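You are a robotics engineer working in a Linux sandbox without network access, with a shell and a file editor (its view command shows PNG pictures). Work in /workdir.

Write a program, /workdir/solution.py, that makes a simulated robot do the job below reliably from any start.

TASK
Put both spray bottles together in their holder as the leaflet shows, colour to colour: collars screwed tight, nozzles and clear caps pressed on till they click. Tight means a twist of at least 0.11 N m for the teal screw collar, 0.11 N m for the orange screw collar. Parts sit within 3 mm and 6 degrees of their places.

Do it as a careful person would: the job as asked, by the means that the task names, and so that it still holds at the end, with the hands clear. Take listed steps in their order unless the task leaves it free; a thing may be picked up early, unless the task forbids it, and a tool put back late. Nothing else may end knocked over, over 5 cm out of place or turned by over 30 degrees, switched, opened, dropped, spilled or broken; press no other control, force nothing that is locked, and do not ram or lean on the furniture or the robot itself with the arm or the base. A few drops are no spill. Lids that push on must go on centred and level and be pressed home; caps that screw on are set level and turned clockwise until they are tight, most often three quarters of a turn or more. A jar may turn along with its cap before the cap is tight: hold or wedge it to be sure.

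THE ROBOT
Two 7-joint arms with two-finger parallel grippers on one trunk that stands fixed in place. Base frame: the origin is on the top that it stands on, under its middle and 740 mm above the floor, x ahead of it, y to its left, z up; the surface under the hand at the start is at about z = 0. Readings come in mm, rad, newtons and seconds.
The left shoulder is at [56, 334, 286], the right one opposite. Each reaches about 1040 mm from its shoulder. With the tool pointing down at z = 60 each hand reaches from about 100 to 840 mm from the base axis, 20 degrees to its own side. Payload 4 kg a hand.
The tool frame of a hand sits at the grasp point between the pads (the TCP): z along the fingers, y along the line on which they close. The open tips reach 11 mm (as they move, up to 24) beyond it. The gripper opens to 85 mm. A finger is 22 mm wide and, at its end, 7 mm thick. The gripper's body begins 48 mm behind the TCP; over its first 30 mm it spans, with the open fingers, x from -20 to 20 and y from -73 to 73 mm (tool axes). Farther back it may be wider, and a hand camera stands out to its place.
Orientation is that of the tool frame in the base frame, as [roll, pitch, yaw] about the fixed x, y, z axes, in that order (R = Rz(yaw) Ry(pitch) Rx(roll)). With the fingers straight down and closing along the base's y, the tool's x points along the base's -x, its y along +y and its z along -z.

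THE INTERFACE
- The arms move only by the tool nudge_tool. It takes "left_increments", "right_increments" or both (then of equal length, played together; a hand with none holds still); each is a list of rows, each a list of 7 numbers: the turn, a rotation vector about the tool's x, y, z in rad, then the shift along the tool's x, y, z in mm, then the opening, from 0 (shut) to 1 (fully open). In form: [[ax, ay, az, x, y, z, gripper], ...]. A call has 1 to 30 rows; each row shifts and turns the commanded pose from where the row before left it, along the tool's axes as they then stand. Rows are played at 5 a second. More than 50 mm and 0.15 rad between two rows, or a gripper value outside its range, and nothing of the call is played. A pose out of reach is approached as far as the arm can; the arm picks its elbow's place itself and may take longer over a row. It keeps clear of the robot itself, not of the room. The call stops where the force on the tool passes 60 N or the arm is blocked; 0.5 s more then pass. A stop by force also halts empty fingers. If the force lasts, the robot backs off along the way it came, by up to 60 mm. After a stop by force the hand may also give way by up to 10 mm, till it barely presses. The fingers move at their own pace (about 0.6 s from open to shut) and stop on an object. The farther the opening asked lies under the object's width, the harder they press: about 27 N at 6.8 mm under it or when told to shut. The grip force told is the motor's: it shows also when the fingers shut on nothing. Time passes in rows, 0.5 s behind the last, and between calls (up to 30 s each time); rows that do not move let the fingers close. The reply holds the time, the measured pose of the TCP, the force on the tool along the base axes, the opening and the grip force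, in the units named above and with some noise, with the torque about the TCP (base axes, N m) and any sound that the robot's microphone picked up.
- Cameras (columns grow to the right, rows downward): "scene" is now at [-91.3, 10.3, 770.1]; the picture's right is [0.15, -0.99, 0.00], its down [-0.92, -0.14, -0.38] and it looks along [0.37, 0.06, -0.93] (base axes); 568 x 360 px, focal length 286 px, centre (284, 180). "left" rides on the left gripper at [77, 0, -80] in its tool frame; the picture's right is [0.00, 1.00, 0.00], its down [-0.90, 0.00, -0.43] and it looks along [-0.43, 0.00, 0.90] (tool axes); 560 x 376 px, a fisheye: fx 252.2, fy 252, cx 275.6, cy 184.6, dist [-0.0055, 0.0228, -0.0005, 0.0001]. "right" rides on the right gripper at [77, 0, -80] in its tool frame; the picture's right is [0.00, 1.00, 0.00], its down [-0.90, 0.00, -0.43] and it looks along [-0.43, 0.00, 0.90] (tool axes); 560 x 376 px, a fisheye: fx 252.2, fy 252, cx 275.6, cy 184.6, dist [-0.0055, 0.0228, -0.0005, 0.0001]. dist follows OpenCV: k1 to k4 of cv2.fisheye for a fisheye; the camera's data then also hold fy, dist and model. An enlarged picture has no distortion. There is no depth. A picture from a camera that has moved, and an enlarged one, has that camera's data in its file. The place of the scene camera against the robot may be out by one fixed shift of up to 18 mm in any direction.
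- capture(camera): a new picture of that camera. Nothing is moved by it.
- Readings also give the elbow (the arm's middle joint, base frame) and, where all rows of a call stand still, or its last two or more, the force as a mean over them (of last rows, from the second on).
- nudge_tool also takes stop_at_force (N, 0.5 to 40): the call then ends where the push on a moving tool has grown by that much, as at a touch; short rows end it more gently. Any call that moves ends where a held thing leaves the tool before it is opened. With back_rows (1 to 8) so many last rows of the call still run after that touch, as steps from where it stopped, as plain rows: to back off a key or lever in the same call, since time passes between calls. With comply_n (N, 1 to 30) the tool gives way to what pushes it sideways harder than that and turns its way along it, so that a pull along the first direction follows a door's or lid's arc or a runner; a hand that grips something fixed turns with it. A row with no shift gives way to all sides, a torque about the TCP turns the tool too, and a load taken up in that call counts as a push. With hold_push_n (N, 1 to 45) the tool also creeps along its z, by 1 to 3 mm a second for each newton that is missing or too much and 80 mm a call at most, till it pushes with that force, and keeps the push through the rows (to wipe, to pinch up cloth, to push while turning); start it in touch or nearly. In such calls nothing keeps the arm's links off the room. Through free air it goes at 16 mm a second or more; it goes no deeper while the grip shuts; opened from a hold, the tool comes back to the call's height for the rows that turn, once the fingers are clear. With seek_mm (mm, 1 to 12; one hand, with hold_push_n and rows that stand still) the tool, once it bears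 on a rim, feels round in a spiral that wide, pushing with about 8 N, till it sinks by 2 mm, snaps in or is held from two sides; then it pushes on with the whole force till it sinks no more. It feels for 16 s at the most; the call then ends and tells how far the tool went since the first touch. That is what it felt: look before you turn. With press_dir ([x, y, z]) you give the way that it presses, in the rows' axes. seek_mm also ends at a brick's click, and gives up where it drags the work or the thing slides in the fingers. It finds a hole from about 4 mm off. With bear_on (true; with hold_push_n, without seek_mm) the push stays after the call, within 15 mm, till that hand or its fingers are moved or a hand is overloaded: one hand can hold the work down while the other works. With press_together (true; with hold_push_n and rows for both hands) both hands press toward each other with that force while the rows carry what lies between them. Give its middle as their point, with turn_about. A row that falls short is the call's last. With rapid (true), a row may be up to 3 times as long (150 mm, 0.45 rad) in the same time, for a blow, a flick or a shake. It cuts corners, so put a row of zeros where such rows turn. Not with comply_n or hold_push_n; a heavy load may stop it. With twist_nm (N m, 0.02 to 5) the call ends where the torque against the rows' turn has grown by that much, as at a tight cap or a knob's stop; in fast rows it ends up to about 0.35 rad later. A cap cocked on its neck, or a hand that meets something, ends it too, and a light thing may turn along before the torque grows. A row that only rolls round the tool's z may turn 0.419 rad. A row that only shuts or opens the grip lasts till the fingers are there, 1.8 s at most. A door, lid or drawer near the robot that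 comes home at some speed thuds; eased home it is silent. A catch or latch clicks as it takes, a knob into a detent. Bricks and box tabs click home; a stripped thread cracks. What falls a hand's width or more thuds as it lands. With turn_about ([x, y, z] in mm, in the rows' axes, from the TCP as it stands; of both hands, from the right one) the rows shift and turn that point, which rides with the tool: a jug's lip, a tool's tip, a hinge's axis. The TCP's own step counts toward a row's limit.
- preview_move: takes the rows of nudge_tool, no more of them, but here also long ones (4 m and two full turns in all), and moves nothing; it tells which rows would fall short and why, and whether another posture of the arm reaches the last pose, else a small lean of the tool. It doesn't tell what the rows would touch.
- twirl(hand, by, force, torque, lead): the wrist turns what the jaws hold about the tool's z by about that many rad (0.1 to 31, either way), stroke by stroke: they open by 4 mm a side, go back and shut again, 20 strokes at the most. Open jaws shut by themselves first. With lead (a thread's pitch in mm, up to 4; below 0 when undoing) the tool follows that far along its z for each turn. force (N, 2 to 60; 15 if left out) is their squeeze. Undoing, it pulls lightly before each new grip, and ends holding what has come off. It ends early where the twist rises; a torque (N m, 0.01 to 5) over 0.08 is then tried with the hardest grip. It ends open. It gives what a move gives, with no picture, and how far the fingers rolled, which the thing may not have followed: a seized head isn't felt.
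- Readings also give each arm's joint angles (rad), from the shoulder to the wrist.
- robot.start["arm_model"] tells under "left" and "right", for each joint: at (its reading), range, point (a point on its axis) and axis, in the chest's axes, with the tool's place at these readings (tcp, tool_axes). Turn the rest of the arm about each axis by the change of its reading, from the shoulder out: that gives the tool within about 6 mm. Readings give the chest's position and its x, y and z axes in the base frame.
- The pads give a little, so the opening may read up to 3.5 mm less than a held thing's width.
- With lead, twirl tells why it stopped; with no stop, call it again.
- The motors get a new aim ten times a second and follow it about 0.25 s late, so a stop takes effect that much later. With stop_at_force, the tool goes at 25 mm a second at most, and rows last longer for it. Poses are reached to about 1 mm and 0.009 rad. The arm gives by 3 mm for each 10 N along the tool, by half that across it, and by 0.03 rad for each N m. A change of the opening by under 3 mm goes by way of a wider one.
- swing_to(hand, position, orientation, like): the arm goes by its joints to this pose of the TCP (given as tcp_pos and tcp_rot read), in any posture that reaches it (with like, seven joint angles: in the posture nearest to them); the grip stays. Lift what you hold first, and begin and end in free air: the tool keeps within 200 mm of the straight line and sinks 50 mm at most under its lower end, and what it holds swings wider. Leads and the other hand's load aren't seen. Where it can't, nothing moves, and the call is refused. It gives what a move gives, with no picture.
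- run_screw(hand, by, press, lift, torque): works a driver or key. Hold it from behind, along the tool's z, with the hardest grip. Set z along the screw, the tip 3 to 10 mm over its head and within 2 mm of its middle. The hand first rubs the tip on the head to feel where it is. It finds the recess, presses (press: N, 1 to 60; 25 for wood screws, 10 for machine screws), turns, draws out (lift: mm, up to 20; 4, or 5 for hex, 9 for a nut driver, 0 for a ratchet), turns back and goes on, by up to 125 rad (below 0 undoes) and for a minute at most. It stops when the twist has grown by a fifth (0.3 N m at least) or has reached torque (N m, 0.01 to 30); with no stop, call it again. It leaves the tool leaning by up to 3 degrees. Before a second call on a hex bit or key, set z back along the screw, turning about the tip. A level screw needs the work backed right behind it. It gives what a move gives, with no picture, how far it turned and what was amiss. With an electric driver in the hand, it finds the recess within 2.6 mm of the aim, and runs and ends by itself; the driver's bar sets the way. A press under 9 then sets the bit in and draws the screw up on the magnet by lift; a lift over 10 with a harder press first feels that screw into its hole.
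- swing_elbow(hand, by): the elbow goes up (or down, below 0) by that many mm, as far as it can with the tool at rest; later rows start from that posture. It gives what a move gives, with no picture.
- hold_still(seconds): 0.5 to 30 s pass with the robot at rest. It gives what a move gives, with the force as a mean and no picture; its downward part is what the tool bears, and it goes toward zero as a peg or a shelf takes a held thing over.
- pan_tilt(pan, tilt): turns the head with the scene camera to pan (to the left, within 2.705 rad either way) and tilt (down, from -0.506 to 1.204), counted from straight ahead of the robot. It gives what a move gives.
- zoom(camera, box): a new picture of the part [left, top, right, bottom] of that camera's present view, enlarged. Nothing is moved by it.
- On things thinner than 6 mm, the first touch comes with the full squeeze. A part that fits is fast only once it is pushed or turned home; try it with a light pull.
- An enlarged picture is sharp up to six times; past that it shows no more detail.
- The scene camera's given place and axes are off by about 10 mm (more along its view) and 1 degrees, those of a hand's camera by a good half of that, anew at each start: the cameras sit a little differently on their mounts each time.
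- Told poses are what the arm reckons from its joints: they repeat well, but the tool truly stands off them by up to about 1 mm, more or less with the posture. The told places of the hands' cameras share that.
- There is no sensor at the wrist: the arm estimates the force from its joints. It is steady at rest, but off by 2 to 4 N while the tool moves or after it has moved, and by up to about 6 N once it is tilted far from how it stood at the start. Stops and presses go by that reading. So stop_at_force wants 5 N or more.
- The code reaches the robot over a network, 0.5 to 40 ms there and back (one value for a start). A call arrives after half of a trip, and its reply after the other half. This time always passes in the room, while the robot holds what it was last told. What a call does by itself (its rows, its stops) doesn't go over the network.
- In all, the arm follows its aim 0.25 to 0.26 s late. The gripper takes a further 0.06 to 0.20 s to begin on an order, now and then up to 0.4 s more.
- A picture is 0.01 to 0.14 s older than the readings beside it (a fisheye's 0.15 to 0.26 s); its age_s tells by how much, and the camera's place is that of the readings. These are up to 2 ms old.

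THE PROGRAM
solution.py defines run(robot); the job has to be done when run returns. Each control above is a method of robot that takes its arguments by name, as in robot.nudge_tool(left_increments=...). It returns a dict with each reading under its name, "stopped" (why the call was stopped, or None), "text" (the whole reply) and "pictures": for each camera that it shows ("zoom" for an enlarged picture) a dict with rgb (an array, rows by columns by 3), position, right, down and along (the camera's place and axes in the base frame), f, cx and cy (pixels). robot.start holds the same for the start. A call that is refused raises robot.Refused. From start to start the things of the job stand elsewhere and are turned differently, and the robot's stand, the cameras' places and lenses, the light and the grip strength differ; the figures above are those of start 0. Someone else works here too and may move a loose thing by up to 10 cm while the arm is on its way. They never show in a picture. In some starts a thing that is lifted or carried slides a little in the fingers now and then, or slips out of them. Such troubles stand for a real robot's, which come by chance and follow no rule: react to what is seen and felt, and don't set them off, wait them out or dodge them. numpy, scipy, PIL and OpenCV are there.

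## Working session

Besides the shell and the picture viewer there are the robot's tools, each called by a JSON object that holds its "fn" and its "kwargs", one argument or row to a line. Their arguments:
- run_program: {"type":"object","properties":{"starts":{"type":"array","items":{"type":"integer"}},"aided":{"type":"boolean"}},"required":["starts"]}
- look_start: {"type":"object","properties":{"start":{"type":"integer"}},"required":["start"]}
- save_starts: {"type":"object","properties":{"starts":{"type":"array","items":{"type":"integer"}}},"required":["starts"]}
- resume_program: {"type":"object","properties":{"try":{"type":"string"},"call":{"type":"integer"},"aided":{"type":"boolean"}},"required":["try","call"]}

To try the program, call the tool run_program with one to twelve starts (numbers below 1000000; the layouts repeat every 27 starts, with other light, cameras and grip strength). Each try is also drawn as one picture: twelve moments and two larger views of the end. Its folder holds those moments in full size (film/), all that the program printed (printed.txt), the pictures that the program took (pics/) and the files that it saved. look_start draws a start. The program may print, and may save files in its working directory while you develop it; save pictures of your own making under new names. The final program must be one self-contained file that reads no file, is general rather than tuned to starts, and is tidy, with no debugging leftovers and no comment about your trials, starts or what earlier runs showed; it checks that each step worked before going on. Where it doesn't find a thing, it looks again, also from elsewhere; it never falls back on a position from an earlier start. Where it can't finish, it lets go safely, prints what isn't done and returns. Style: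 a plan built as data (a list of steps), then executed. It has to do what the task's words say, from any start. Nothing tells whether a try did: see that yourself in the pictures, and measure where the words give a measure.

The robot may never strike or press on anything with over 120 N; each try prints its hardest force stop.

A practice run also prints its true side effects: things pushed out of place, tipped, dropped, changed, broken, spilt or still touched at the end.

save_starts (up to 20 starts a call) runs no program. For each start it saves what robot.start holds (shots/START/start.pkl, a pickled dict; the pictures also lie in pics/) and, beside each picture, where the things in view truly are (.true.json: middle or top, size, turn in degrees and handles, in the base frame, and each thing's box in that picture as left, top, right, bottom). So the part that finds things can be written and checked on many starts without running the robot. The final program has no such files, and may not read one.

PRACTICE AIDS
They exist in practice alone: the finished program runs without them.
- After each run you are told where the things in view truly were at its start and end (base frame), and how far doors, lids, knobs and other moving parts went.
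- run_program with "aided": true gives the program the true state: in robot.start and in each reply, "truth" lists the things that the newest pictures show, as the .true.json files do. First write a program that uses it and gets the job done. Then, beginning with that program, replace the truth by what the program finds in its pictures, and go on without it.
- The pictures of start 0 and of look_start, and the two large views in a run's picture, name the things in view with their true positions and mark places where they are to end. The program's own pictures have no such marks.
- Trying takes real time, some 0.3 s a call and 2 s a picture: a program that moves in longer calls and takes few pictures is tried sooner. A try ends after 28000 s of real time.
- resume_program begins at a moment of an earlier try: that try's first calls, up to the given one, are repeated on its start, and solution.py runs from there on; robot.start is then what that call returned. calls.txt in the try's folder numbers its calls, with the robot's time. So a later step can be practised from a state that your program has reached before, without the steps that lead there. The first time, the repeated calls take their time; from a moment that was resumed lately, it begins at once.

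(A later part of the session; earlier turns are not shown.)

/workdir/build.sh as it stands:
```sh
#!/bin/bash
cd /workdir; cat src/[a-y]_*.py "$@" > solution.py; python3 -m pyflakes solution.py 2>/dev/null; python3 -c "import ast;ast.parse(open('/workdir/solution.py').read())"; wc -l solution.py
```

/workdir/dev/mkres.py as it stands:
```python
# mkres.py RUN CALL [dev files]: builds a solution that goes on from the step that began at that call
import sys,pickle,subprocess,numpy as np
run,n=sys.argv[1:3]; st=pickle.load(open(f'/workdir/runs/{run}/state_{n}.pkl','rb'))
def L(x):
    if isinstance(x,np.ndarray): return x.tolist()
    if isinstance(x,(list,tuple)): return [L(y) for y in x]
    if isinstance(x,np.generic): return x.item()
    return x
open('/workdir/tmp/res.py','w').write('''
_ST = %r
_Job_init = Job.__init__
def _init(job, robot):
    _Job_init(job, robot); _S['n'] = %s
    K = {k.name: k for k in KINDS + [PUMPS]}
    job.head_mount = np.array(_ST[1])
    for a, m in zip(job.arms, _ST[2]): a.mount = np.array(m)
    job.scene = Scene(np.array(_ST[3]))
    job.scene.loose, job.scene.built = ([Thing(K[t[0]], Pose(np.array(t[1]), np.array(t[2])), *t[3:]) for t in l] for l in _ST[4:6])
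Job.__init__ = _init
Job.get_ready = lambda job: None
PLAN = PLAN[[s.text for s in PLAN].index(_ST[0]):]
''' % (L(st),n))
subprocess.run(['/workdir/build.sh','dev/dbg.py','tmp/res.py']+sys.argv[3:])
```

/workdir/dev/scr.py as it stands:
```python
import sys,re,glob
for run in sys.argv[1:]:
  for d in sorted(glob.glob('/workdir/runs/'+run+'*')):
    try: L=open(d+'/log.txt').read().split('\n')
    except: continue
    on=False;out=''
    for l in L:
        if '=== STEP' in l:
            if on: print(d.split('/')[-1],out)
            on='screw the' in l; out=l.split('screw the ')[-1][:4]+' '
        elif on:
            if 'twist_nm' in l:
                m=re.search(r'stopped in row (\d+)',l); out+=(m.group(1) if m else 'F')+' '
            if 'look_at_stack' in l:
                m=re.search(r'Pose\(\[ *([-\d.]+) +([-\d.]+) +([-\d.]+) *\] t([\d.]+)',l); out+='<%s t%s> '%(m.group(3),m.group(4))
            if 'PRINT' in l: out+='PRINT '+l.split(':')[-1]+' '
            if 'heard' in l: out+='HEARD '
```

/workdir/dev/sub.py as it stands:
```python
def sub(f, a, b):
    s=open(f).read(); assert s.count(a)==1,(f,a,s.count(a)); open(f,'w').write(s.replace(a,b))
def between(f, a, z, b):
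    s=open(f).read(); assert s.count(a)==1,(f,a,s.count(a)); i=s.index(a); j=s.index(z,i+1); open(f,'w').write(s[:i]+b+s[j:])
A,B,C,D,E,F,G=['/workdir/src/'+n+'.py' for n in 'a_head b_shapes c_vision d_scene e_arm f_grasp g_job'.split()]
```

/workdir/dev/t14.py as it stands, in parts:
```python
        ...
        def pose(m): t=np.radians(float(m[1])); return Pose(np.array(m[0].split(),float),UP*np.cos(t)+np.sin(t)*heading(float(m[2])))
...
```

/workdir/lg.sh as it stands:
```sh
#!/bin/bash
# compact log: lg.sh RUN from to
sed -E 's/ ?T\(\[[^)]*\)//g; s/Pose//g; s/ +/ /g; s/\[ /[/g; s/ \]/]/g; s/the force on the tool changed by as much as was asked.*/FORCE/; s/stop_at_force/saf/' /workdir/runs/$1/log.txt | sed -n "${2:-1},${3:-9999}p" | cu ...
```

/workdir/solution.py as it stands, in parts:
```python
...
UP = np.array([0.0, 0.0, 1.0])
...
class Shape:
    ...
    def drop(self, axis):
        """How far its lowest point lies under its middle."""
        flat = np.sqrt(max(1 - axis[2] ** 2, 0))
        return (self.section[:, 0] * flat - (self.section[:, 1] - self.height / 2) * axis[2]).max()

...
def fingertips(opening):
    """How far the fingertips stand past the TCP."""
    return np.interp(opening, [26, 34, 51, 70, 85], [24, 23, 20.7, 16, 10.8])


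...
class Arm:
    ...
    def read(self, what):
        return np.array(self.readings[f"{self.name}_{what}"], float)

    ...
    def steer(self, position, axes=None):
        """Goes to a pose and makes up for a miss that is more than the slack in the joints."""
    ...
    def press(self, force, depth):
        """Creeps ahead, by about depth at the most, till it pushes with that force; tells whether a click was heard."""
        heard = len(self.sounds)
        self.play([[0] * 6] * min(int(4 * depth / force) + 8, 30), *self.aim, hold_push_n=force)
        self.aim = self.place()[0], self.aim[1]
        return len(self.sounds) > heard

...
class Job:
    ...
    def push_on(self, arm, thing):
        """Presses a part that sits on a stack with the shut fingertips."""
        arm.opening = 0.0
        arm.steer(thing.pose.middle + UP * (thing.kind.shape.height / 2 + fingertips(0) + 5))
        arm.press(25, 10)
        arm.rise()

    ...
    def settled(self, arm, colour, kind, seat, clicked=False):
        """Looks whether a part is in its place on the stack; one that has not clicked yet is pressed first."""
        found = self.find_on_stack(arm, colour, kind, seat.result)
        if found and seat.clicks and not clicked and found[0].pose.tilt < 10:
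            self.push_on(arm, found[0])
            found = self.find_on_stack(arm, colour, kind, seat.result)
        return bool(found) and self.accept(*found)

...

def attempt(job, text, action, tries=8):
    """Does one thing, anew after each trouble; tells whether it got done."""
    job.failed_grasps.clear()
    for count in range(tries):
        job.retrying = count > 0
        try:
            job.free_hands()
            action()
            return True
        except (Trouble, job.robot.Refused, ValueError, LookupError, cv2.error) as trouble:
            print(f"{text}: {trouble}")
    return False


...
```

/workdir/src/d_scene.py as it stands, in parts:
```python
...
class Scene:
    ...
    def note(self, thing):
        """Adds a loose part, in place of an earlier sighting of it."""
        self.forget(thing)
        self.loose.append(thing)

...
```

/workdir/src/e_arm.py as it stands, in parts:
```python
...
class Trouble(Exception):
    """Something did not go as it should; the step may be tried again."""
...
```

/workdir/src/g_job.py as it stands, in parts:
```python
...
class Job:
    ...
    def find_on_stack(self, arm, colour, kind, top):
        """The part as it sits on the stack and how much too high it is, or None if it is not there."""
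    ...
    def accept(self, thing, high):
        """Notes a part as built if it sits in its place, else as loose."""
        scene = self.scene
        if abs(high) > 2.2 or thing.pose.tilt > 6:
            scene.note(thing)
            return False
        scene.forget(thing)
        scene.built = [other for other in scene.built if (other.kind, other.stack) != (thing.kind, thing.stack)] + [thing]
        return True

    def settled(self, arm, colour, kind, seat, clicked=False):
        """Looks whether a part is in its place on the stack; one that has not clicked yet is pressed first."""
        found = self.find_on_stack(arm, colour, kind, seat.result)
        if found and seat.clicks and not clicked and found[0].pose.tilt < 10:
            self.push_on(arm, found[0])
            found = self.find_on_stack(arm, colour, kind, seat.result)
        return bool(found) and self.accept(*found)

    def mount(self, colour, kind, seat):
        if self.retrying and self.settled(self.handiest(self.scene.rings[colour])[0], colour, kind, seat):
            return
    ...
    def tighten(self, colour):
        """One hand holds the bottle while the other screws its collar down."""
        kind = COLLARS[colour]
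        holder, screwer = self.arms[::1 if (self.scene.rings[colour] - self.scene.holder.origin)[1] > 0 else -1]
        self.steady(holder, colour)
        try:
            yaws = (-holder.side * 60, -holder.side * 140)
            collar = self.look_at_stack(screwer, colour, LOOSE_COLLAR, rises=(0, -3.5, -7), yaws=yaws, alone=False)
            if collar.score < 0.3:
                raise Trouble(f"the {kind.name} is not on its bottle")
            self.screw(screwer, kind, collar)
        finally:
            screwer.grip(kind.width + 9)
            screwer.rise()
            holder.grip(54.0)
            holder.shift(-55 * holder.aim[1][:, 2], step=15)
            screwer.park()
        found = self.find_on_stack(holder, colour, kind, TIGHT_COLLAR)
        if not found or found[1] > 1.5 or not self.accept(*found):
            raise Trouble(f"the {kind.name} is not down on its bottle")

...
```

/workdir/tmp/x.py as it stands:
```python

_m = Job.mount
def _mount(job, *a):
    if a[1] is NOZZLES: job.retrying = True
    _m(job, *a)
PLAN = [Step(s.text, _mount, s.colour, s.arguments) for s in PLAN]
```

```bash
cd /workdir && ./lg.sh 043_start45 | grep -v NEWPOS | head -22 | cut -c1-210;  ./lg.sh 043_start45 | grep -A3 "STEP press a cap onto the teal"| cut -c1-200; ./lg.sh 043_start45 | grep "look_at_stack.*teal"| head -3 | cut -c1-200
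```

```text
 0.0 #661 === STEP find the holder and the parts real 1688
 949.2 #662 left [295. 0.5 204.2] F [1.4, 0.0, -0.6] w 26.4 g 0.0 
 949.2 #662 === STEP press a nozzle onto the orange bottle real 1689
 955.8 #669 look_at_stack left orange Top134.5 ([293.73 0.88 140.06] t27.8 h18 s0.78)
 966.8 #676 inspect nozzle ([293.73 0.88 140.06] t27.8 h18 s0.78) m3.00 -> nozzle ([293.75 1.18 140.06] t27.7 h18 s0.81) m1.00
 966.8 #676 choose_grasp Grasp(left [302.6 4.04 157.77] x[0.87 -0.29 -0.39] z[-0.44 -0.14 -0.89] o32 c10)
 970.0 #678 left [302.3 3.9 192.] F [0.4, 1.2, 1.7] w 31.6 g 0.0 
 971.0 #680 lastlook ([292.3 0.68 140.06] t27.7 h18 s0.88) shift [-1.45 -0.5 0.]
 974.5 #683 left [300.7 3.9 157.7] F [-0.2, 0.5, 2.9] w 31.6 g 0.0 {'saf': 8} 
 975.6 #684 left [300.7 3.9 157.6] F [-0.2, 0.5, 2.9] w 14.4 g 20.2 
 985.2 #692 look_at_stack left orange Top124.0 ([289.13 8.19 124.02] t0.0 h-66 s0.12)
 985.2 #692 PRINT press a nozzle onto the orange bottle: the orange stack is not as it should be
 985.2 #693 look_at_load ([0.51 0. 19.7] t179.7 h180 s0.88) -> ([0.61 -0.29 20.43] t179.7 h-170 s0.82) world ([289.99 0.77 185.67] t0.2 h-173 s0.82)
 985.2 #693 choose_grasp Grasp(left [420.04 54.76 35.5] x[0.87 -0.5 0.] z[-0. -0. -1.] o32 c9)
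 985.2 #693 choose_resting_place [[419.38 54.89 35.97] [-0. -0. -1.] nozzle ([420.04 54.76 15.5] t0.0 h0 s0.00) m2.00]
 992.8 #697 left [419.4 55. 35.8] F [0.3, 0.9, 2.2] w 14.4 g 20.0 {'saf': 6} 
 993.7 #698 left [419.5 54.8 36.5] F [1.1, 0.6, 0.4] w 26.8 g 0.0 
1003.6 #706 look_at_stack left orange Top134.5 ([294.1 3.52 134.9] t0.3 h-46 s0.15)
1011.9 #712 look_at_stack left orange Top134.5 ([285.77 -5.18 138.2] t0.2 h-168 s0.12)
1019.5 #721 survey [nozzle ([143.07 109.25 6.45] t1.5 h-62 s0.00) m0.62 nozzle ([410.13 258.38 15.33] t1.5 h-169 s0.00) m0.64 cap ([239.9 387.09 24.22] t1.9 h27 s0.00) m0.25 nozzle ([169.47 
1051.0 #728 inspect nozzle ([420.04 54.76 15.5] t0.0 h0 s0.00) m2.00 -> nozzle ([420.6 54.69 15.5] t0.0 h142 s0.83) m1.00
1051.0 #728 choose_grasp Grasp(left [420.6 54.69 35.5] x[0.87 -0.5 0.] z[0. -0. -1.] o32 c9)
1558.9 #1049 === STEP press a cap onto the teal bottle real 2658
1558.9 #1050 look_at_load ([0.31 0. 19.5] t179.9 h180 s0.86) -> ([0.12 0. 18.85] t179.8 h-179 s0.81) world ([272.57 11.68 187.15] t0.1 h-57 s0.81)
1558.9 #1050 choose_grasp Grasp(right [440.33 134.68 35.5] x[0.71 0.71 0.] z[0. -0. -1.] o32 c12)
1558.9 #1050 choose_resting_place [[440.25 134.59 34.5] [0. -0. -1.] nozzle ([440.33 134.68 15.5] t0.0 h0 s0.00) m2.00]
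1660.2 #1113 look_at_stack left teal Top121.2 ([275.7 108.28 121.58] t0.0 h26 s0.12)
1676.3 #1127 look_at_stack left teal Top132.5 ([281.18 107.34 139.16] t0.5 h-39 s0.11)
1684.8 #1133 look_at_stack left teal Top132.5 ([268.63 94.78 139.14] t1.0 h45 s0.13)
```

```bash
cd /workdir && cat > tmp/ed.py <<'E'
exec(open('dev/sub.py').read())
sub(G, "        if found and seat.clicks and not clicked and found[0].pose.tilt < 10:\n", "        if found and seat.clicks and not clicked:\n")
sub(G, '''        """Presses a part that sits on a stack with the shut fingertips."""
        arm.opening = 0.0
        arm.steer(thing.pose.middle + UP * (thing.kind.shape.height / 2 + fingertips(0) + 5))
        arm.press(25, 10)
''', '''        """Presses a part that sits on a stack level and home with the shut fingertips."""
        arm.opening = 0.0
        top = thing.pose.middle[2] + thing.kind.shape.drop(-thing.pose.axis)
        arm.steer(np.r_[self.scene.rings[thing.stack][:2], top + fingertips(0) + 5])
        arm.press(25, 15)
''')
E
python3 tmp/ed.py; echo "PLAN = PLAN[:1]" >> tmp/x.py; python3 dev/mkres.py 042_start45 617 tmp/x.py; sed -i 's/_S\[.n.\] = 617/_S["n"] = 661/; s/action, tries=8)/action, tries=2)/' solution.py
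```

```text
1707 solution.py
```

{"fn": "resume_program", "kwargs": {
  "try": "042_start45",
  "call": 661,
  "aided": true
}}

```text
start 45: the program ran to its end; ended at 977 s after 20 calls; force stops 0; side effects: none; picture: runs/044_start45/film.png
truly, at the start (base frame, mm): teal spray bottle middle [263.0, -170.0, 58.0], turned -46.0 degrees; pump with dip tube middle [365.0, -205.0, 68.0], turned -90.0 degrees; orange spray bottle middle [364.0, 386.0, 58.0], turned -99.0 degrees; pump with dip tube middle [365.0, 295.0, 68.0], turned -90.0 degrees; teal screw collar middle [443.0, 16.0, 20.0], turned 36.0 degrees; black spray nozzle middle [159.0, 98.0, 7.0], turned -176.0 degrees; clear dust cap middle [342.0, -127.0, 24.0], turned -18.0 degrees; orange screw collar middle [442.0, 115.0, 20.0], turned -131.0 degrees; black spray nozzle middle [425.0, 247.0, 16.0], turned -147.0 degrees; clear dust cap middle [239.0, 387.0, 24.0], turned -29.0 degrees; bottle holder middle [290.0, 45.0, 23.0], turned -90.0 degrees; spray project board middle [365.0, 45.0, 51.0], turned -90.0 degrees; orange sock middle [579.0, 512.0, 4.0], its own corners (two of the hem, then the upper outer ends) [[438.0, 549.0, 5.0], [571.0, 447.0, 5.0], [731.0, 519.0, 6.0], [704.0, 570.0, 7.0]], the middle of its top edge [550.0, 517.0, 1.0], 100% lying open; spray bottle leaflet middle [652.0, -45.0, 133.0], turned -85.0 degrees; teal tea towel middle [306.0, 557.0, 9.0], its own corners [[204.0, 679.0, 1.0], [216.0, 435.0, 1.0], [396.0, 432.0, 2.0], [406.0, 677.0, 1.0]], 53% lying open; orange sock middle [579.0, 600.0, 4.0], its own corners (two of the hem, then the upper outer ends) [[437.0, 637.0, 5.0], [571.0, 535.0, 5.0], [731.0, 607.0, 6.0], [704.0,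 658.0, 7.0]], the middle of its top edge [550.0, 605.0, 1.0], 100% lying open
truly, at the end (base frame, mm): teal spray bottle middle [291.0, 90.0, 64.0], turned -2.0 degrees; pump with dip tube middle [290.0, 0.0, 80.0], turned -3.0 degrees; orange spray bottle middle [290.0, 0.0, 64.0], turned -122.0 degrees; pump with dip tube middle [292.0, 89.0, 80.0], turned -108.0 degrees; teal screw collar middle [291.0, 90.0, 112.0], turned -149.0 degrees; black spray nozzle middle [290.0, 0.0, 135.0], turned -115.0 degrees; clear dust cap middle [342.0, -127.0, 24.0], turned -18.0 degrees; orange screw collar middle [290.0, 0.0, 112.0], turned 141.0 degrees; black spray nozzle middle [292.0, 89.0, 135.0], turned -112.0 degrees; clear dust cap middle [239.0, 387.0, 24.0], turned -29.0 degrees; teal tea towel middle [306.0, 557.0, 9.0], its own corners [[204.0, 679.0, 1.0], [216.0, 435.0, 1.0], [396.0, 432.0, 2.0], [406.0, 677.0, 1.0]], 53% lying open
Both spray bottles are put together.
```

```bash
cd /workdir && cat > tmp/ed.py <<'E'
exec(open('dev/sub.py').read())
sub(G, '''            found = self.find_on_stack(arm, colour, kind, seat.result)
        return bool(found) and self.accept(*found)
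''', '''            found = self.find_on_stack(arm, colour, kind, seat.result)
        if not found or self.accept(*found):
            return bool(found)
        if seat.clicks:  # lifting it off again might take the bottle along
            raise Trouble(f"the {kind.name} is not home on the {colour} stack")
        self.scene.note(found[0])
        return False
''')
sub(G, '''        """Notes a part as built if it sits in its place, else as loose."""
        scene = self.scene
        if abs(high) > 2.2 or thing.pose.tilt > 6:
            scene.note(thing)
            return False
''', '''        """Notes a part as built if it sits in its place; tells whether it does."""
        scene = self.scene
        if abs(high) > 2.2 or thing.pose.tilt > 6:
            return False
''')
sub(G, '''        """Looks whether a part is in its place on the stack; one that has not clicked yet is pressed first."""''',
'''        """Looks whether a part is in its place on the stack. One that has not clicked yet is pressed first.

        One that sits askew is noted as loose, to be taken up again."""''')
sub(G, "        if not found or found[1] > 1.5 or not self.accept(*found):", "        if not found or not self.accept(*found):")
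E
python3 tmp/ed.py; ./build.sh dev/dbg.py; python3 dev/scr.py 041 042 | sed 's/F //g' | awk '{print $1,$2,$5,$6,$7,$8}' | tr '\n' ';'
```

```text
1693 solution.py
041_start45 teal 2 4 <112.41 t1.1>;041_start45 oran 3 2 <112.78 t3.1>;041_start46 teal 3 3 <112.64 t1.6>;041_start46 oran 2 4 <112.78 t1.7>;041_start48 teal 3 3 <112.79 t2.5>;041_start48 oran 2 4 <111.96 t0.3>;041_start49 teal 2 3 <112.71 t1.0>;041_start49 oran 2 4 <112.13 t0.8>;041_start51 teal 2 3 <112.25 t1.1>;041_start51 oran 3 3 <112.18 t0.6>;041_start52 teal 2 2 <112.53 t3.2>;041_start52 oran 2 2 <111.66 t0.4>;041_start53 teal 2 3 <112.12 t2.0>;041_start53 oran 2 3 <111.9 t0.9>;041_start55 teal 2 3 <112.3 t1.0>;041_start55 oran 2 4 <113.04 t2.2>;041_start59 teal 2 3 <111.78 t0.8>;041_start59 oran 2 3 <112.63 t2.5>;041_start60 teal 2 3 <111.68 t0.9>;041_start60 oran 2 3 <112.31 t1.3>;041_start68 teal 2 4 <112.75 t1.7>;041_start68 oran 2 3 <112.42 t2.9>;042_start45 teal 2 4 <111.97 t1.2>;042_start45 teal 3 3 <112.82 t1.7>;042_start45 oran 3 2 <111.79 t0.7>;042_start47 teal 4 2 <111.93 t1.0>;042_start47 teal 4 3 <111.91 t0.9>;042_start47 oran 2 2 <112.5 t2.1>;
```

{"fn": "run_program", "kwargs": {
  "starts": [81,92,94,89,88,91,98,77,83,84,85,90],
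  "aided": true
}}

```text
start 81: the program ran to its end; ended at 1033 s after 675 calls; force stops 0; side effects: none; picture: runs/045_start81/film.png
truly, at the start (base frame, mm): teal spray bottle middle [151.0, -36.0, 17.0], turned 97.0 degrees; pump with dip tube middle [365.0, -155.0, 68.0], turned -90.0 degrees; orange spray bottle middle [347.0, 405.0, 58.0], turned 104.0 degrees; pump with dip tube middle [365.0, 345.0, 68.0], turned -90.0 degrees; teal screw collar middle [376.0, -13.0, 20.0], turned 79.0 degrees; black spray nozzle middle [282.0, -327.0, 7.0], turned 129.0 degrees; clear dust cap middle [276.0, -195.0, 24.0], turned -80.0 degrees; orange screw collar middle [463.0, -16.0, 20.0], turned 148.0 degrees; black spray nozzle middle [418.0, 129.0, 16.0], turned -48.0 degrees; clear dust cap middle [211.0, 96.0, 24.0], turned 6.0 degrees; spray bottle leaflet middle [651.0, 17.0, 133.0], turned -93.0 degrees; orange sock middle [579.0, 562.0, 4.0], its own corners (two of the hem, then the upper outer ends) [[437.0, 599.0, 5.0], [571.0, 497.0, 5.0], [731.0, 569.0, 6.0], [704.0, 620.0, 7.0]], the middle of its top edge [550.0, 567.0, 1.0], 100% lying open; spray project board middle [365.0, 95.0, 51.0], turned -90.0 degrees; orange sock middle [579.0, 650.0, 4.0], its own corners (two of the hem, then the upper outer ends) [[437.0, 687.0, 5.0], [571.0, 585.0, 5.0], [731.0, 657.0, 6.0], [704.0, 708.0, 7.0]], the middle of its top edge [550.0, 655.0, 1.0], 100% lying open; bottle holder middle [290.0, 95.0, 23.0], turned -90.0 degrees; teal tea towel middle [306.0, 607.0, 9.0], its own corners [[204.0, 729.0, 1.0], [216.0, 485.0, 1.0], [396.0, 482.0, 2.0], [406.0, 727.0, 1.0]], 53% lying open
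truly, at the end (base frame, mm): teal spray bottle middle [291.0, 141.0, 64.0], turned 28.0 degrees; pump with dip tube middle [291.0, 51.0, 80.0], turned -12.0 degrees; orange spray bottle middle [291.0, 51.0, 64.0], turned 118.0 degrees; pump with dip tube middle [291.0, 140.0, 80.0], turned -92.0 degrees; teal screw collar middle [291.0, 141.0, 112.0], turned -92.0 degrees; clear dust cap middle [291.0, 51.0, 133.0], turned -1.0 degrees; orange screw collar middle [291.0, 51.0, 112.0], turned -35.0 degrees; black spray nozzle middle [291.0, 140.0, 135.0], turned -7.0 degrees; clear dust cap middle [291.0, 141.0, 133.0], turned 17.0 degrees; teal tea towel middle [306.0, 607.0, 9.0], its own corners [[204.0, 729.0, 1.0], [216.0, 485.0, 1.0], [396.0, 482.0, 2.0], [406.0, 727.0, 1.0]], 53% lying open
Both spray bottles are put together.

start 92: the program ran to its end; ended at 1056 s after 709 calls; force stops 0; side effects: none; picture: runs/045_start92/film.png
truly, at the start (base frame, mm): teal spray bottle middle [252.0, -282.0, 17.0], turned 2.0 degrees; pump with dip tube middle [365.0, -105.0, 68.0], turned -90.0 degrees; orange spray bottle middle [423.0, 341.0, 58.0], turned 76.0 degrees; pump with dip tube middle [365.0, 395.0, 68.0], turned -90.0 degrees; teal screw collar middle [428.0, 179.0, 20.0], turned -29.0 degrees; black spray nozzle middle [462.0, 87.0, 16.0], turned -10.0 degrees; clear dust cap middle [306.0, -131.0, 24.0], turned 69.0 degrees; orange screw collar middle [441.0, -28.0, 20.0], turned -103.0 degrees; black spray nozzle middle [189.0, 298.0, 7.0], turned 24.0 degrees; clear dust cap middle [197.0, 384.0, 15.0], turned -117.0 degrees; bottle holder middle [290.0, 145.0, 23.0], turned -90.0 degrees; spray project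 board middle [365.0, 145.0, 51.0], turned -90.0 degrees; spray bottle leaflet middle [650.0, 100.0, 133.0], turned -94.0 degrees; orange sock middle [579.0, 612.0, 4.0], its own corners (two of the hem, then the upper outer ends) [[438.0, 649.0, 5.0], [571.0, 546.0, 5.0], [731.0, 619.0, 6.0], [704.0, 669.0, 7.0]], the middle of its top edge [551.0, 617.0, 1.0], 100% lying open
truly, at the end (base frame, mm): teal spray bottle middle [290.0, 191.0, 64.0], turned 172.0 degrees; pump with dip tube middle [289.0, 100.0, 80.0], turned -7.0 degrees; orange spray bottle middle [289.0, 100.0, 64.0], turned 80.0 degrees; pump with dip tube middle [290.0, 191.0, 80.0], turned -87.0 degrees; teal screw collar middle [290.0, 191.0, 112.0], turned 135.0 degrees; black spray nozzle middle [290.0, 191.0, 135.0], turned 61.0 degrees; clear dust cap middle [290.0, 191.0, 133.0], turned 139.0 degrees; orange screw collar middle [289.0, 100.0, 112.0], turned 79.0 degrees; black spray nozzle middle [289.0, 100.0, 135.0], turned -12.0 degrees; clear dust cap middle [289.0, 100.0, 133.0], turned 146.0 degrees; teal tea towel middle [307.0, 657.0, 9.0], its own corners [[205.0, 779.0, 1.0], [216.0, 535.0, 1.0], [396.0, 532.0, 2.0], [407.0, 777.0, 1.0]], 53% lying open
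set the orange collar on the orange bottle: the orange collar does not sit right on the orange stack
Both spray bottles are put together.

start 94: the program ran to its end; ended at 1145 s after 754 calls; force stops 0; side effects: none; picture: runs/045_start94/film.png
truly, at the start (base frame, mm): teal spray bottle middle [161.0, -321.0, 17.0], turned -90.0 degrees; pump with dip tube middle [365.0, -305.0, 68.0], turned -90.0 degrees; orange spray bottle middle [460.0, 123.0, 58.0], turned 2.0 degrees; pump with dip tube middle [365.0, 195.0, 68.0], turned -90.0 degrees; teal screw collar middle [221.0, 99.0, 20.0], turned -71.0 degrees; black spray nozzle middle [311.0, -398.0, 16.0], turned -11.0 degrees; clear dust cap middle [350.0, -372.0, 24.0], turned 99.0 degrees; orange screw collar middle [360.0, -144.0, 20.0], turned 125.0 degrees; black spray nozzle middle [428.0, -81.0, 16.0], turned -67.0 degrees; clear dust cap middle [366.0, 235.0, 24.0], turned -19.0 degrees; spray bottle leaflet middle [653.0, -34.0, 133.0], turned -94.0 degrees; spray project board middle [365.0, -55.0, 51.0], turned -90.0 degrees; bottle holder middle [290.0, -55.0, 23.0], turned -90.0 degrees
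truly, at the end (base frame, mm): teal spray bottle middle [289.0, -11.0, 64.0], turned 115.0 degrees; pump with dip tube middle [290.0, -100.0, 80.0], turned 5.0 degrees; orange spray bottle middle [290.0, -100.0, 64.0], turned 26.0 degrees; pump with dip tube middle [290.0, -10.0, 80.0], turned -51.0 degrees; teal screw collar middle [289.0, -11.0, 112.0], turned 110.0 degrees; clear dust cap middle [290.0, -100.0, 133.0], turned -178.0 degrees; orange screw collar middle [290.0, -100.0, 112.0], turned -8.0 degrees; black spray nozzle middle [290.0, -100.0, 135.0], turned 19.0 degrees; clear dust cap middle [289.0, -11.0, 133.0], turned -102.0 degrees; teal tea towel middle [307.0, 457.0, 9.0], its own corners [[204.0, 579.0, 1.0], [216.0, 335.0, 1.0], [396.0, 332.0, 2.0], [406.0, 577.0, 1.0]], 53% lying open
press a nozzle onto the orange bottle: the nozzle does not sit right on the orange stack
Both spray bottles are put together.

start 89: the program ran to its end; ended at 936 s after 636 calls; force stops 0; side effects: none; picture: runs/045_start89/film.png
truly, at the start (base frame, mm): teal spray bottle middle [234.0, -233.0, 58.0], turned -125.0 degrees; pump with dip tube middle [365.0, -255.0, 68.0], turned -90.0 degrees; orange spray bottle middle [220.0, 352.0, 58.0], turned -178.0 degrees; pump with dip tube middle [365.0, 245.0, 68.0], turned -90.0 degrees; teal screw collar middle [394.0, -60.0, 20.0], turned 145.0 degrees; black spray nozzle middle [198.0, 24.0, 7.0], turned 3.0 degrees; clear dust cap middle [195.0, -56.0, 15.0], turned 64.0 degrees; orange screw collar middle [393.0, -169.0, 20.0], turned -55.0 degrees; black spray nozzle middle [440.0, 107.0, 16.0], turned 10.0 degrees; clear dust cap middle [415.0, -11.0, 24.0], turned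 -170.0 degrees; spray project board middle [365.0, -5.0, 51.0], turned -90.0 degrees; spray bottle leaflet middle [661.0, -17.0, 133.0], turned -88.0 degrees; bottle holder middle [290.0, -5.0, 23.0], turned -90.0 degrees; orange sock middle [579.0, 462.0, 4.0], its own corners (two of the hem, then the upper outer ends) [[438.0, 499.0, 5.0], [571.0, 396.0, 5.0], [731.0, 469.0, 6.0], [704.0, 519.0, 7.0]], the middle of its top edge [551.0, 467.0, 1.0], 100% lying open
truly, at the end (base frame, mm): teal spray bottle middle [291.0, 41.0, 64.0], turned -47.0 degrees; pump with dip tube middle [292.0, -50.0, 80.0], turned -21.0 degrees; orange spray bottle middle [291.0, -50.0, 64.0], turned 148.0 degrees; pump with dip tube middle [290.0, 41.0, 80.0], turned -78.0 degrees; teal screw collar middle [291.0, 41.0, 112.0], turned -24.0 degrees; black spray nozzle middle [292.0, -50.0, 135.0], turned -77.0 degrees; clear dust cap middle [291.0, 41.0, 133.0], turned 112.0 degrees; orange screw collar middle [291.0, -50.0, 112.0], turned 132.0 degrees; black spray nozzle middle [290.0, 41.0, 135.0], turned 72.0 degrees; clear dust cap middle [291.0, -50.0, 133.0], turned -115.0 degrees; teal tea towel middle [307.0, 507.0, 9.0], its own corners [[205.0, 629.0, 1.0], [216.0, 385.0, 1.0], [396.0, 382.0, 2.0], [407.0, 627.0, 1.0]], 53% lying open
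Both spray bottles are put together.

start 88: the program ran to its end; ended at 1043 s after 700 calls; force stops 0; side effects: none; picture: runs/045_start88/film.png
truly, at the start (base frame, mm): teal spray bottle middle [447.0, -10.0, 58.0], turned 166.0 degrees; pump with dip tube middle [365.0, -255.0, 68.0], turned -90.0 degrees; orange spray bottle middle [408.0, 71.0, 58.0], turned 174.0 degrees; pump with dip tube middle [365.0, 245.0, 68.0], turned -90.0 degrees; teal screw collar middle [444.0, -119.0, 20.0], turned -135.0 degrees; black spray nozzle middle [286.0, -376.0, 7.0], turned -4.0 degrees; clear dust cap middle [316.0, -132.0, 24.0], turned 44.0 degrees; orange screw collar middle [424.0, -446.0, 11.0], turned 135.0 degrees; black spray nozzle middle [415.0, 273.0, 16.0], turned -99.0 degrees; clear dust cap middle [400.0, 339.0, 24.0], turned 134.0 degrees; spray bottle leaflet middle [667.0, 33.0, 133.0], turned -91.0 degrees; spray project board middle [365.0, -5.0, 51.0], turned -90.0 degrees; bottle holder middle [290.0, -5.0, 23.0], turned -90.0 degrees; orange sock middle [579.0, 462.0, 4.0], its own corners (two of the hem, then the upper outer ends) [[438.0, 499.0, 5.0], [571.0, 397.0, 5.0], [731.0, 469.0, 6.0], [704.0, 520.0, 7.0]], the middle of its top edge [550.0, 467.0, 1.0], 100% lying open; teal tea towel middle [306.0, 507.0, 9.0], its own corners [[204.0, 629.0, 1.0], [216.0, 385.0, 1.0], [396.0, 382.0, 2.0], [406.0, 627.0, 1.0]], 53% lying open
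truly, at the end (base frame, mm): teal spray bottle middle [291.0, 40.0, 64.0], turned -131.0 degrees; pump with dip tube middle [292.0, -50.0, 80.0], turned -5.0 degrees; orange spray bottle middle [291.0, -50.0, 64.0], turned -131.0 degrees; pump with dip tube middle [292.0, 40.0, 80.0], turned -77.0 degrees; teal screw collar middle [291.0, 40.0, 112.0], turned 28.0 degrees; clear dust cap middle [291.0, 40.0, 133.0], turned 77.0 degrees; orange screw collar middle [291.0, -50.0, 112.0], turned 22.0 degrees; black spray nozzle middle [292.0, 40.0, 135.0], turned -81.0 degrees; clear dust cap middle [291.0, -50.0, 133.0], turned 110.0 degrees; teal tea towel middle [306.0, 507.0, 9.0], its own corners [[204.0, 629.0, 1.0], [216.0, 385.0, 1.0], [396.0, 382.0, 2.0], [406.0, 627.0, 1.0]], 53% lying open
set the teal collar on the teal bottle: the teal collar is no longer where it was
Both spray bottles are put together.

start 91: the program ran to its end; ended at 1274 s after 792 calls; force stops 0; side effects: none; picture: runs/045_start91/film.png
truly, at the start (base frame, mm): teal spray bottle middle [349.0, -7.0, 58.0], turned 122.0 degrees; pump with dip tube middle [315.0, -155.0, 68.0], turned -90.0 degrees; orange spray bottle middle [302.0, 399.0, 58.0], turned 31.0 degrees; pump with dip tube middle [315.0, 345.0, 68.0], turned -90.0 degrees; teal screw collar middle [126.0, -19.0, 11.0], turned -70.0 degrees; black spray nozzle middle [337.0, 172.0, 16.0], turned -68.0 degrees; clear dust cap middle [379.0, -109.0, 24.0], turned 14.0 degrees; orange screw collar middle [406.0, 34.0, 20.0], turned 148.0 degrees; black spray nozzle middle [268.0, 478.0, 7.0], turned 153.0 degrees; clear dust cap middle [133.0, 281.0, 13.0], turned -91.0 degrees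; spray project board middle [315.0, 95.0, 51.0], turned -90.0 degrees; bottle holder middle [240.0, 95.0, 23.0], turned -90.0 degrees; spray bottle leaflet middle [599.0, 110.0, 133.0], turned -90.0 degrees; orange sock middle [529.0, 562.0, 4.0], its own corners (two of the hem, then the upper outer ends) [[388.0, 599.0, 5.0], [521.0, 496.0, 5.0], [681.0, 569.0, 6.0], [654.0, 619.0, 7.0]], the middle of its top edge [501.0, 567.0, 1.0], 100% lying open; orange sock middle [529.0, 650.0, 4.0], its own corners (two of the hem, then the upper outer ends) [[388.0, 687.0, 5.0], [521.0, 584.0, 5.0], [681.0, 657.0, 6.0], [654.0, 707.0, 7.0]], the middle of its top edge [501.0, 655.0, 1.0], 100% lying open; teal tea towel middle [257.0, 607.0, 9.0], its own corners [[155.0, 729.0, 1.0], [166.0, 485.0, 1.0], [346.0, 482.0, 2.0], [357.0, 727.0, 1.0]], 53% lying open
truly, at the end (base frame, mm): teal spray bottle middle [241.0, 140.0, 64.0], turned 179.0 degrees; pump with dip tube middle [242.0, 51.0, 80.0], turned -16.0 degrees; orange spray bottle middle [241.0, 50.0, 64.0], turned -32.0 degrees; pump with dip tube middle [241.0, 140.0, 80.0], turned -130.0 degrees; teal screw collar middle [241.0, 140.0, 112.0], turned 79.0 degrees; black spray nozzle middle [242.0, 51.0, 135.0], turned -46.0 degrees; clear dust cap middle [241.0, 50.0, 133.0], turned 99.0 degrees; orange screw collar middle [241.0, 50.0, 112.0], turned -52.0 degrees; clear dust cap middle [241.0, 140.0, 133.0], turned 132.0 degrees; teal tea towel middle [257.0, 607.0, 9.0], its own corners [[155.0, 729.0, 1.0], [166.0, 485.0, 1.0], [346.0, 482.0, 3.0], [357.0, 727.0, 1.0]], 53% lying open
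press a nozzle onto the teal bottle: the nozzle is no longer where it was
press a nozzle onto the teal bottle: the nozzle is no longer where it was
Both spray bottles are put together.

start 98: the program ran to its end; ended at 1221 s after 784 calls; force stops 0; side effects: none; picture: runs/045_start98/film.png
truly, at the start (base frame, mm): teal spray bottle middle [285.0, 13.0, 58.0], turned 131.0 degrees; pump with dip tube middle [365.0, -105.0, 68.0], turned -90.0 degrees; orange spray bottle middle [183.0, 207.0, 49.0], turned -141.0 degrees; pump with dip tube middle [365.0, 395.0, 68.0], turned -90.0 degrees; teal screw collar middle [308.0, 268.0, 20.0], turned -130.0 degrees; black spray nozzle middle [197.0, -53.0, 7.0], turned -151.0 degrees; clear dust cap middle [329.0, -240.0, 12.0], turned 171.0 degrees; orange screw collar middle [427.0, 47.0, 20.0], turned 153.0 degrees; black spray nozzle middle [378.0, 248.0, 16.0], turned 95.0 degrees; clear dust cap middle [260.0, 483.0, 24.0], turned -143.0 degrees; spray bottle leaflet middle [658.0, 198.0, 133.0], turned -91.0 degrees; orange sock middle [579.0, 612.0, 4.0], its own corners (two of the hem, then the upper outer ends) [[438.0, 649.0, 5.0], [571.0, 546.0, 5.0], [731.0, 619.0, 6.0], [704.0, 669.0, 7.0]], the middle of its top edge [551.0, 617.0, 1.0], 100% lying open; bottle holder middle [290.0, 145.0, 23.0], turned -90.0 degrees; spray project board middle [365.0, 145.0, 51.0], turned -90.0 degrees; orange sock middle [579.0, 700.0, 4.0], its own corners (two of the hem, then the upper outer ends) [[438.0, 737.0, 5.0], [571.0, 634.0, 5.0], [731.0, 707.0, 6.0], [704.0, 757.0, 7.0]], the middle of its top edge [551.0, 705.0, 1.0], 100% lying open; teal tea towel middle [307.0, 657.0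, 9.0], its own corners [[205.0, 779.0, 1.0], [216.0, 535.0, 1.0], [396.0, 532.0, 2.0], [407.0, 777.0, 1.0]], 53% lying open
truly, at the end (base frame, mm): teal spray bottle middle [291.0, 189.0, 64.0], turned -175.0 degrees; pump with dip tube middle [291.0, 189.0, 80.0], turned -3.0 degrees; orange spray bottle middle [291.0, 100.0, 64.0], turned -91.0 degrees; pump with dip tube middle [291.0, 101.0, 80.0], turned 16.0 degrees; teal screw collar middle [291.0, 189.0, 112.0], turned -73.0 degrees; black spray nozzle middle [291.0, 101.0, 135.0], turned -147.0 degrees; clear dust cap middle [291.0, 189.0, 133.0], turned -126.0 degrees; orange screw collar middle [291.0, 100.0, 112.0], turned -32.0 degrees; black spray nozzle middle [291.0, 189.0, 135.0], turned 123.0 degrees; clear dust cap middle [291.0, 100.0, 133.0], turned -159.0 degrees; teal tea towel middle [307.0, 657.0, 9.0], its own corners [[205.0, 779.0, 1.0], [216.0, 535.0, 1.0], [396.0, 532.0, 2.0], [407.0, 777.0, 1.0]], 53% lying open
put a pump into the teal bottle: the pump has left the fingers
put a pump into the orange bottle: the left arm has no way there
Both spray bottles are put together.

start 77: the program ran to its end; ended at 1909 s after 1090 calls; force stops 0; side effects: none; picture: runs/045_start77/film.png
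truly, at the start (base frame, mm): teal spray bottle middle [438.0, -75.0, 58.0], turned -40.0 degrees; pump with dip tube middle [365.0, -205.0, 68.0], turned -90.0 degrees; orange spray bottle middle [396.0, 255.0, 58.0], turned 174.0 degrees; pump with dip tube middle [365.0, 295.0, 68.0], turned -90.0 degrees; teal screw collar middle [201.0, 141.0, 17.0], turned -140.0 degrees; black spray nozzle middle [347.0, -19.0, 16.0], turned -80.0 degrees; clear dust cap middle [382.0, -246.0, 24.0], turned -11.0 degrees; orange screw collar middle [195.0, 59.0, 15.0], turned -177.0 degrees; black spray nozzle middle [257.0, 300.0, 16.0], turned 103.0 degrees; clear dust cap middle [306.0, 252.0, 24.0], turned -114.0 degrees; bottle holder middle [290.0, 45.0, 23.0], turned -90.0 degrees; spray project board middle [365.0, 45.0, 51.0], turned -90.0 degrees; spray bottle leaflet middle [653.0, -1.0, 133.0], turned -94.0 degrees; orange sock middle [579.0, 512.0, 4.0], its own corners (two of the hem, then the upper outer ends) [[438.0, 549.0, 5.0], [571.0, 446.0, 5.0], [731.0, 519.0, 6.0], [704.0, 569.0, 7.0]], the middle of its top edge [551.0, 517.0, 1.0], 100% lying open
truly, at the end (base frame, mm): teal spray bottle middle [291.0, 90.0, 64.0], turned 31.0 degrees; pump with dip tube middle [292.0, 0.0, 80.0], turned -9.0 degrees; orange spray bottle middle [291.0, 0.0, 64.0], turned 178.0 degrees; pump with dip tube middle [292.0, 90.0, 80.0], turned -113.0 degrees; teal screw collar middle [291.0, 90.0, 112.0], turned 15.0 degrees; black spray nozzle middle [292.0, 0.0, 135.0], turned -39.0 degrees; clear dust cap middle [291.0, 90.0, 133.0], turned 71.0 degrees; orange screw collar middle [291.0, 0.0, 112.0], turned 85.0 degrees; black spray nozzle middle [292.0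, 90.0, 135.0], turned 135.0 degrees; clear dust cap middle [291.0, 0.0, 133.0], turned -105.0 degrees; teal tea towel middle [307.0, 557.0, 9.0], its own corners [[205.0, 679.0, 1.0], [216.0, 435.0, 1.0], [396.0, 432.0, 2.0], [407.0, 677.0, 1.0]], 53% lying open
stand the orange bottle in the orange ring: the orange bottle does not sit right on the orange stack
set the orange collar on the orange bottle: the orange collar does not sit right on the orange stack
press a nozzle onto the orange bottle: the nozzle does not sit right on the orange stack
press a nozzle onto the orange bottle: the nozzle has left the fingers
press a nozzle onto the orange bottle: the right arm fell short (stopped in row 2 (right hand): the held thing
press a nozzle onto the orange bottle: the nozzle could not be turned upright
press a cap onto the teal bottle: the cap is no longer where it was
Both spray bottles are put together.

start 83: the program ran to its end; ended at 91 s after 59 calls; force stops 0; side effects: none; picture: runs/045_start83/film.png
truly, at the start (base frame, mm): teal spray bottle middle [419.0, -86.0, 58.0], turned -172.0 degrees; pump with dip tube middle [365.0, -155.0, 68.0], turned -90.0 degrees; orange spray bottle middle [420.0, 426.0, 58.0], turned 83.0 degrees; pump with dip tube middle [365.0, 345.0, 68.0], turned -90.0 degrees; teal screw collar middle [160.0, 330.0, 11.0], turned 179.0 degrees; black spray nozzle middle [425.0, -138.0, 16.0], turned -121.0 degrees; clear dust cap middle [444.0, -186.0, 24.0], turned -8.0 degrees; orange screw collar middle [270.0, -116.0, 20.0], turned 150.0 degrees; black spray nozzle middle [134.0, 241.0, 7.0], turned -26.0 degrees; clear dust cap middle [224.0, 122.0, 24.0], turned -10.0 degrees; bottle holder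 middle [290.0, 95.0, 23.0], turned -90.0 degrees; spray project board middle [365.0, 95.0, 51.0], turned -90.0 degrees; spray bottle leaflet middle [657.0, 172.0, 133.0], turned -94.0 degrees; orange sock middle [579.0, 562.0, 4.0], its own corners (two of the hem, then the upper outer ends) [[437.0, 599.0, 5.0], [571.0, 497.0, 5.0], [731.0, 569.0, 6.0], [704.0, 620.0, 7.0]], the middle of its top edge [550.0, 567.0, 1.0], 100% lying open; teal tea towel middle [306.0, 607.0, 9.0], its own corners [[204.0, 729.0, 1.0], [216.0, 485.0, 1.0], [396.0, 482.0, 2.0], [406.0, 727.0, 1.0]], 53% lying open; orange sock middle [579.0, 650.0, 4.0], its own corners (two of the hem, then the upper outer ends) [[437.0, 687.0, 5.0], [571.0, 585.0, 5.0], [731.0, 657.0, 6.0], [704.0, 708.0, 7.0]], the middle of its top edge [550.0, 655.0, 1.0], 100% lying open
truly, at the end (base frame, mm): teal spray bottle middle [419.0, -86.0, 58.0], turned -172.0 degrees; pump with dip tube middle [365.0, -155.0, 68.0], turned -90.0 degrees; orange spray bottle middle [420.0, 426.0, 58.0], turned 83.0 degrees; pump with dip tube middle [365.0, 345.0, 68.0], turned -90.0 degrees; teal screw collar middle [160.0, 330.0, 11.0], turned 179.0 degrees; black spray nozzle middle [425.0, -138.0, 16.0], turned -121.0 degrees; clear dust cap middle [444.0, -186.0, 24.0], turned -8.0 degrees; orange screw collar middle [270.0, -116.0, 20.0], turned 150.0 degrees; black spray nozzle middle [134.0, 241.0, 7.0], turned -26.0 degrees; clear dust cap middle [224.0, 122.0, 24.0], turned -10.0 degrees; teal tea towel middle [306.0, 607.0, 9.0], its own corners [[204.0, 729.0, 1.0], [216.0, 485.0, 1.0], [396.0, 482.0, 2.0], [406.0, 727.0, 1.0]], 53% lying open
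find the holder and the parts: the left camera does not show the holder
find the holder and the parts: the left camera does not show the holder
find the holder and the parts: the left camera does not show the holder
Not done: stand the teal bottle in the teal ring; stand the orange bottle in the orange ring; put a pump into

start 84: the program ran to its end; ended at 1036 s after 696 calls; force stops 0; side effects: none; picture: runs/045_start84/film.png
truly, at the start (base frame, mm): teal spray bottle middle [409.0, 70.0, 58.0], turned -136.0 degrees; pump with dip tube middle [315.0, -155.0, 68.0], turned -90.0 degrees; orange spray bottle middle [393.0, 166.0, 58.0], turned 159.0 degrees; pump with dip tube middle [315.0, 345.0, 68.0], turned -90.0 degrees; teal screw collar middle [185.0, 347.0, 20.0], turned 24.0 degrees; black spray nozzle middle [364.0, -85.0, 16.0], turned 28.0 degrees; clear dust cap middle [218.0, -310.0, 15.0], turned -75.0 degrees; orange screw collar middle [255.0, -100.0, 20.0], turned -164.0 degrees; black spray nozzle middle [359.0, 314.0, 16.0], turned -63.0 degrees; clear dust cap middle [241.0, 322.0, 24.0], turned -129.0 degrees; orange sock middle [529.0, 562.0, 4.0], its own corners (two of the hem, then the upper outer ends) [[387.0, 599.0, 5.0], [521.0, 497.0, 5.0], [681.0, 569.0, 6.0], [654.0, 620.0, 7.0]], the middle of its top edge [500.0, 567.0, 1.0], 100% lying open; spray project board middle [315.0, 95.0, 51.0], turned -90.0 degrees; bottle holder middle [240.0, 95.0, 23.0], turned -90.0 degrees; spray bottle leaflet middle [603.0, 131.0, 133.0], turned -85.0 degrees; orange sock middle [529.0, 650.0, 4.0], its own corners (two of the hem, then the upper outer ends) [[387.0, 687.0, 5.0], [521.0, 585.0, 5.0],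 [681.0, 657.0, 6.0], [654.0, 708.0, 7.0]], the middle of its top edge [500.0, 655.0, 1.0], 100% lying open; teal tea towel middle [256.0, 607.0, 9.0], its own corners [[154.0, 729.0, 1.0], [166.0, 485.0, 1.0], [346.0, 482.0, 2.0], [356.0, 727.0, 1.0]], 53% lying open
truly, at the end (base frame, mm): teal spray bottle middle [240.0, 140.0, 64.0], turned -62.0 degrees; pump with dip tube middle [239.0, 49.0, 80.0], turned -6.0 degrees; orange spray bottle middle [239.0, 50.0, 64.0], turned -180.0 degrees; pump with dip tube middle [240.0, 140.0, 80.0], turned -88.0 degrees; teal screw collar middle [240.0, 140.0, 112.0], turned 92.0 degrees; clear dust cap middle [240.0, 140.0, 133.0], turned 11.0 degrees; orange screw collar middle [239.0, 50.0, 112.0], turned 68.0 degrees; black spray nozzle middle [240.0, 140.0, 135.0], turned -64.0 degrees; clear dust cap middle [239.0, 50.0, 133.0], turned -126.0 degrees; teal tea towel middle [256.0, 607.0, 9.0], its own corners [[154.0, 729.0, 1.0], [166.0, 485.0, 1.0], [346.0, 482.0, 2.0], [356.0, 727.0, 1.0]], 53% lying open
press a cap onto the teal bottle: the cap is no longer where it was
Both spray bottles are put together.

start 85: the program ran to its end; ended at 973 s after 644 calls; force stops 0; side effects: none; picture: runs/045_start85/film.png
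truly, at the start (base frame, mm): teal spray bottle middle [393.0, -150.0, 58.0], turned 152.0 degrees; pump with dip tube middle [315.0, -305.0, 68.0], turned -90.0 degrees; orange spray bottle middle [354.0, 55.0, 58.0], turned 60.0 degrees; pump with dip tube middle [315.0, 195.0, 68.0], turned -90.0 degrees; teal screw collar middle [295.0, 115.0, 20.0], turned -109.0 degrees; black spray nozzle middle [183.0, -198.0, 16.0], turned 122.0 degrees; clear dust cap middle [296.0, -456.0, 15.0], turned 109.0 degrees; orange screw collar middle [379.0, -11.0, 20.0], turned 159.0 degrees; black spray nozzle middle [375.0, 126.0, 16.0], turned -53.0 degrees; clear dust cap middle [325.0, -9.0, 24.0], turned 33.0 degrees; spray bottle leaflet middle [603.0, -13.0, 133.0], turned -87.0 degrees; spray project board middle [315.0, -55.0, 51.0], turned -90.0 degrees; bottle holder middle [240.0, -55.0, 23.0], turned -90.0 degrees
truly, at the end (base frame, mm): teal spray bottle middle [241.0, -10.0, 64.0], turned -128.0 degrees; pump with dip tube middle [242.0, -101.0, 80.0], turned 0.0 degrees; orange spray bottle middle [241.0, -100.0, 64.0], turned 89.0 degrees; pump with dip tube middle [241.0, -10.0, 80.0], turned -72.0 degrees; teal screw collar middle [241.0, -10.0, 112.0], turned 54.0 degrees; black spray nozzle middle [242.0, -101.0, 135.0], turned 172.0 degrees; clear dust cap middle [241.0, -10.0, 133.0], turned -111.0 degrees; orange screw collar middle [241.0, -100.0, 112.0], turned -55.0 degrees; black spray nozzle middle [241.0, -10.0, 135.0], turned -35.0 degrees; clear dust cap middle [241.0, -100.0, 133.0], turned 90.0 degrees; teal tea towel middle [257.0, 457.0, 9.0], its own corners [[154.0, 579.0, 1.0], [166.0, 335.0, 1.0], [346.0, 332.0, 2.0], [356.0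, 577.0, 1.0]], 53% lying open
press a nozzle onto the orange bottle: the nozzle is no longer where it was
Both spray bottles are put together.

start 90: the program ran to its end; ended at 1149 s after 731 calls; force stops 0; side effects: none; picture: runs/045_start90/film.png
truly, at the start (base frame, mm): teal spray bottle middle [337.0, -140.0, 58.0], turned -61.0 degrees; pump with dip tube middle [365.0, -205.0, 68.0], turned -90.0 degrees; orange spray bottle middle [273.0, -81.0, 58.0], turned 105.0 degrees; pump with dip tube middle [365.0, 295.0, 68.0], turned -90.0 degrees; teal screw collar middle [442.0, 76.0, 20.0], turned -27.0 degrees; black spray nozzle middle [229.0, -309.0, 16.0], turned 161.0 degrees; clear dust cap middle [408.0, -71.0, 24.0], turned -10.0 degrees; orange screw collar middle [357.0, -303.0, 20.0], turned -173.0 degrees; black spray nozzle middle [259.0, 184.0, 16.0], turned -84.0 degrees; clear dust cap middle [423.0, 194.0, 24.0], turned -75.0 degrees; spray bottle leaflet middle [656.0, 140.0, 133.0], turned -89.0 degrees; spray project board middle [365.0, 45.0, 51.0], turned -90.0 degrees; bottle holder middle [290.0, 45.0, 23.0], turned -90.0 degrees
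truly, at the end (base frame, mm): teal spray bottle middle [291.0, 89.0, 64.0], turned 0.0 degrees; pump with dip tube middle [290.0, -1.0, 80.0], turned -2.0 degrees; orange spray bottle middle [290.0, -1.0, 64.0], turned 163.0 degrees; pump with dip tube middle [291.0, 88.0, 80.0], turned -92.0 degrees; teal screw collar middle [291.0, 89.0, 112.0], turned 165.0 degrees; clear dust cap middle [290.0, -1.0, 133.0], turned 31.0 degrees; orange screw collar middle [290.0, -1.0, 112.0], turned 63.0 degrees; black spray nozzle middle [291.0, 88.0, 135.0], turned -48.0 degrees; clear dust cap middle [291.0, 89.0, 133.0], turned -63.0 degrees; teal tea towel middle [306.0, 557.0, 9.0], its own corners [[204.0, 679.0, 1.0], [216.0, 435.0, 1.0], [396.0, 432.0, 2.0], [406.0, 677.0, 1.0]], 53% lying open
press a nozzle onto the orange bottle: the nozzle has left the fingers
press a nozzle onto the orange bottle: the right arm fell short (stopped (right hand): the held thing left the
press a cap onto the teal bottle: the cap has left the fingers
Both spray bottles are put together.
```

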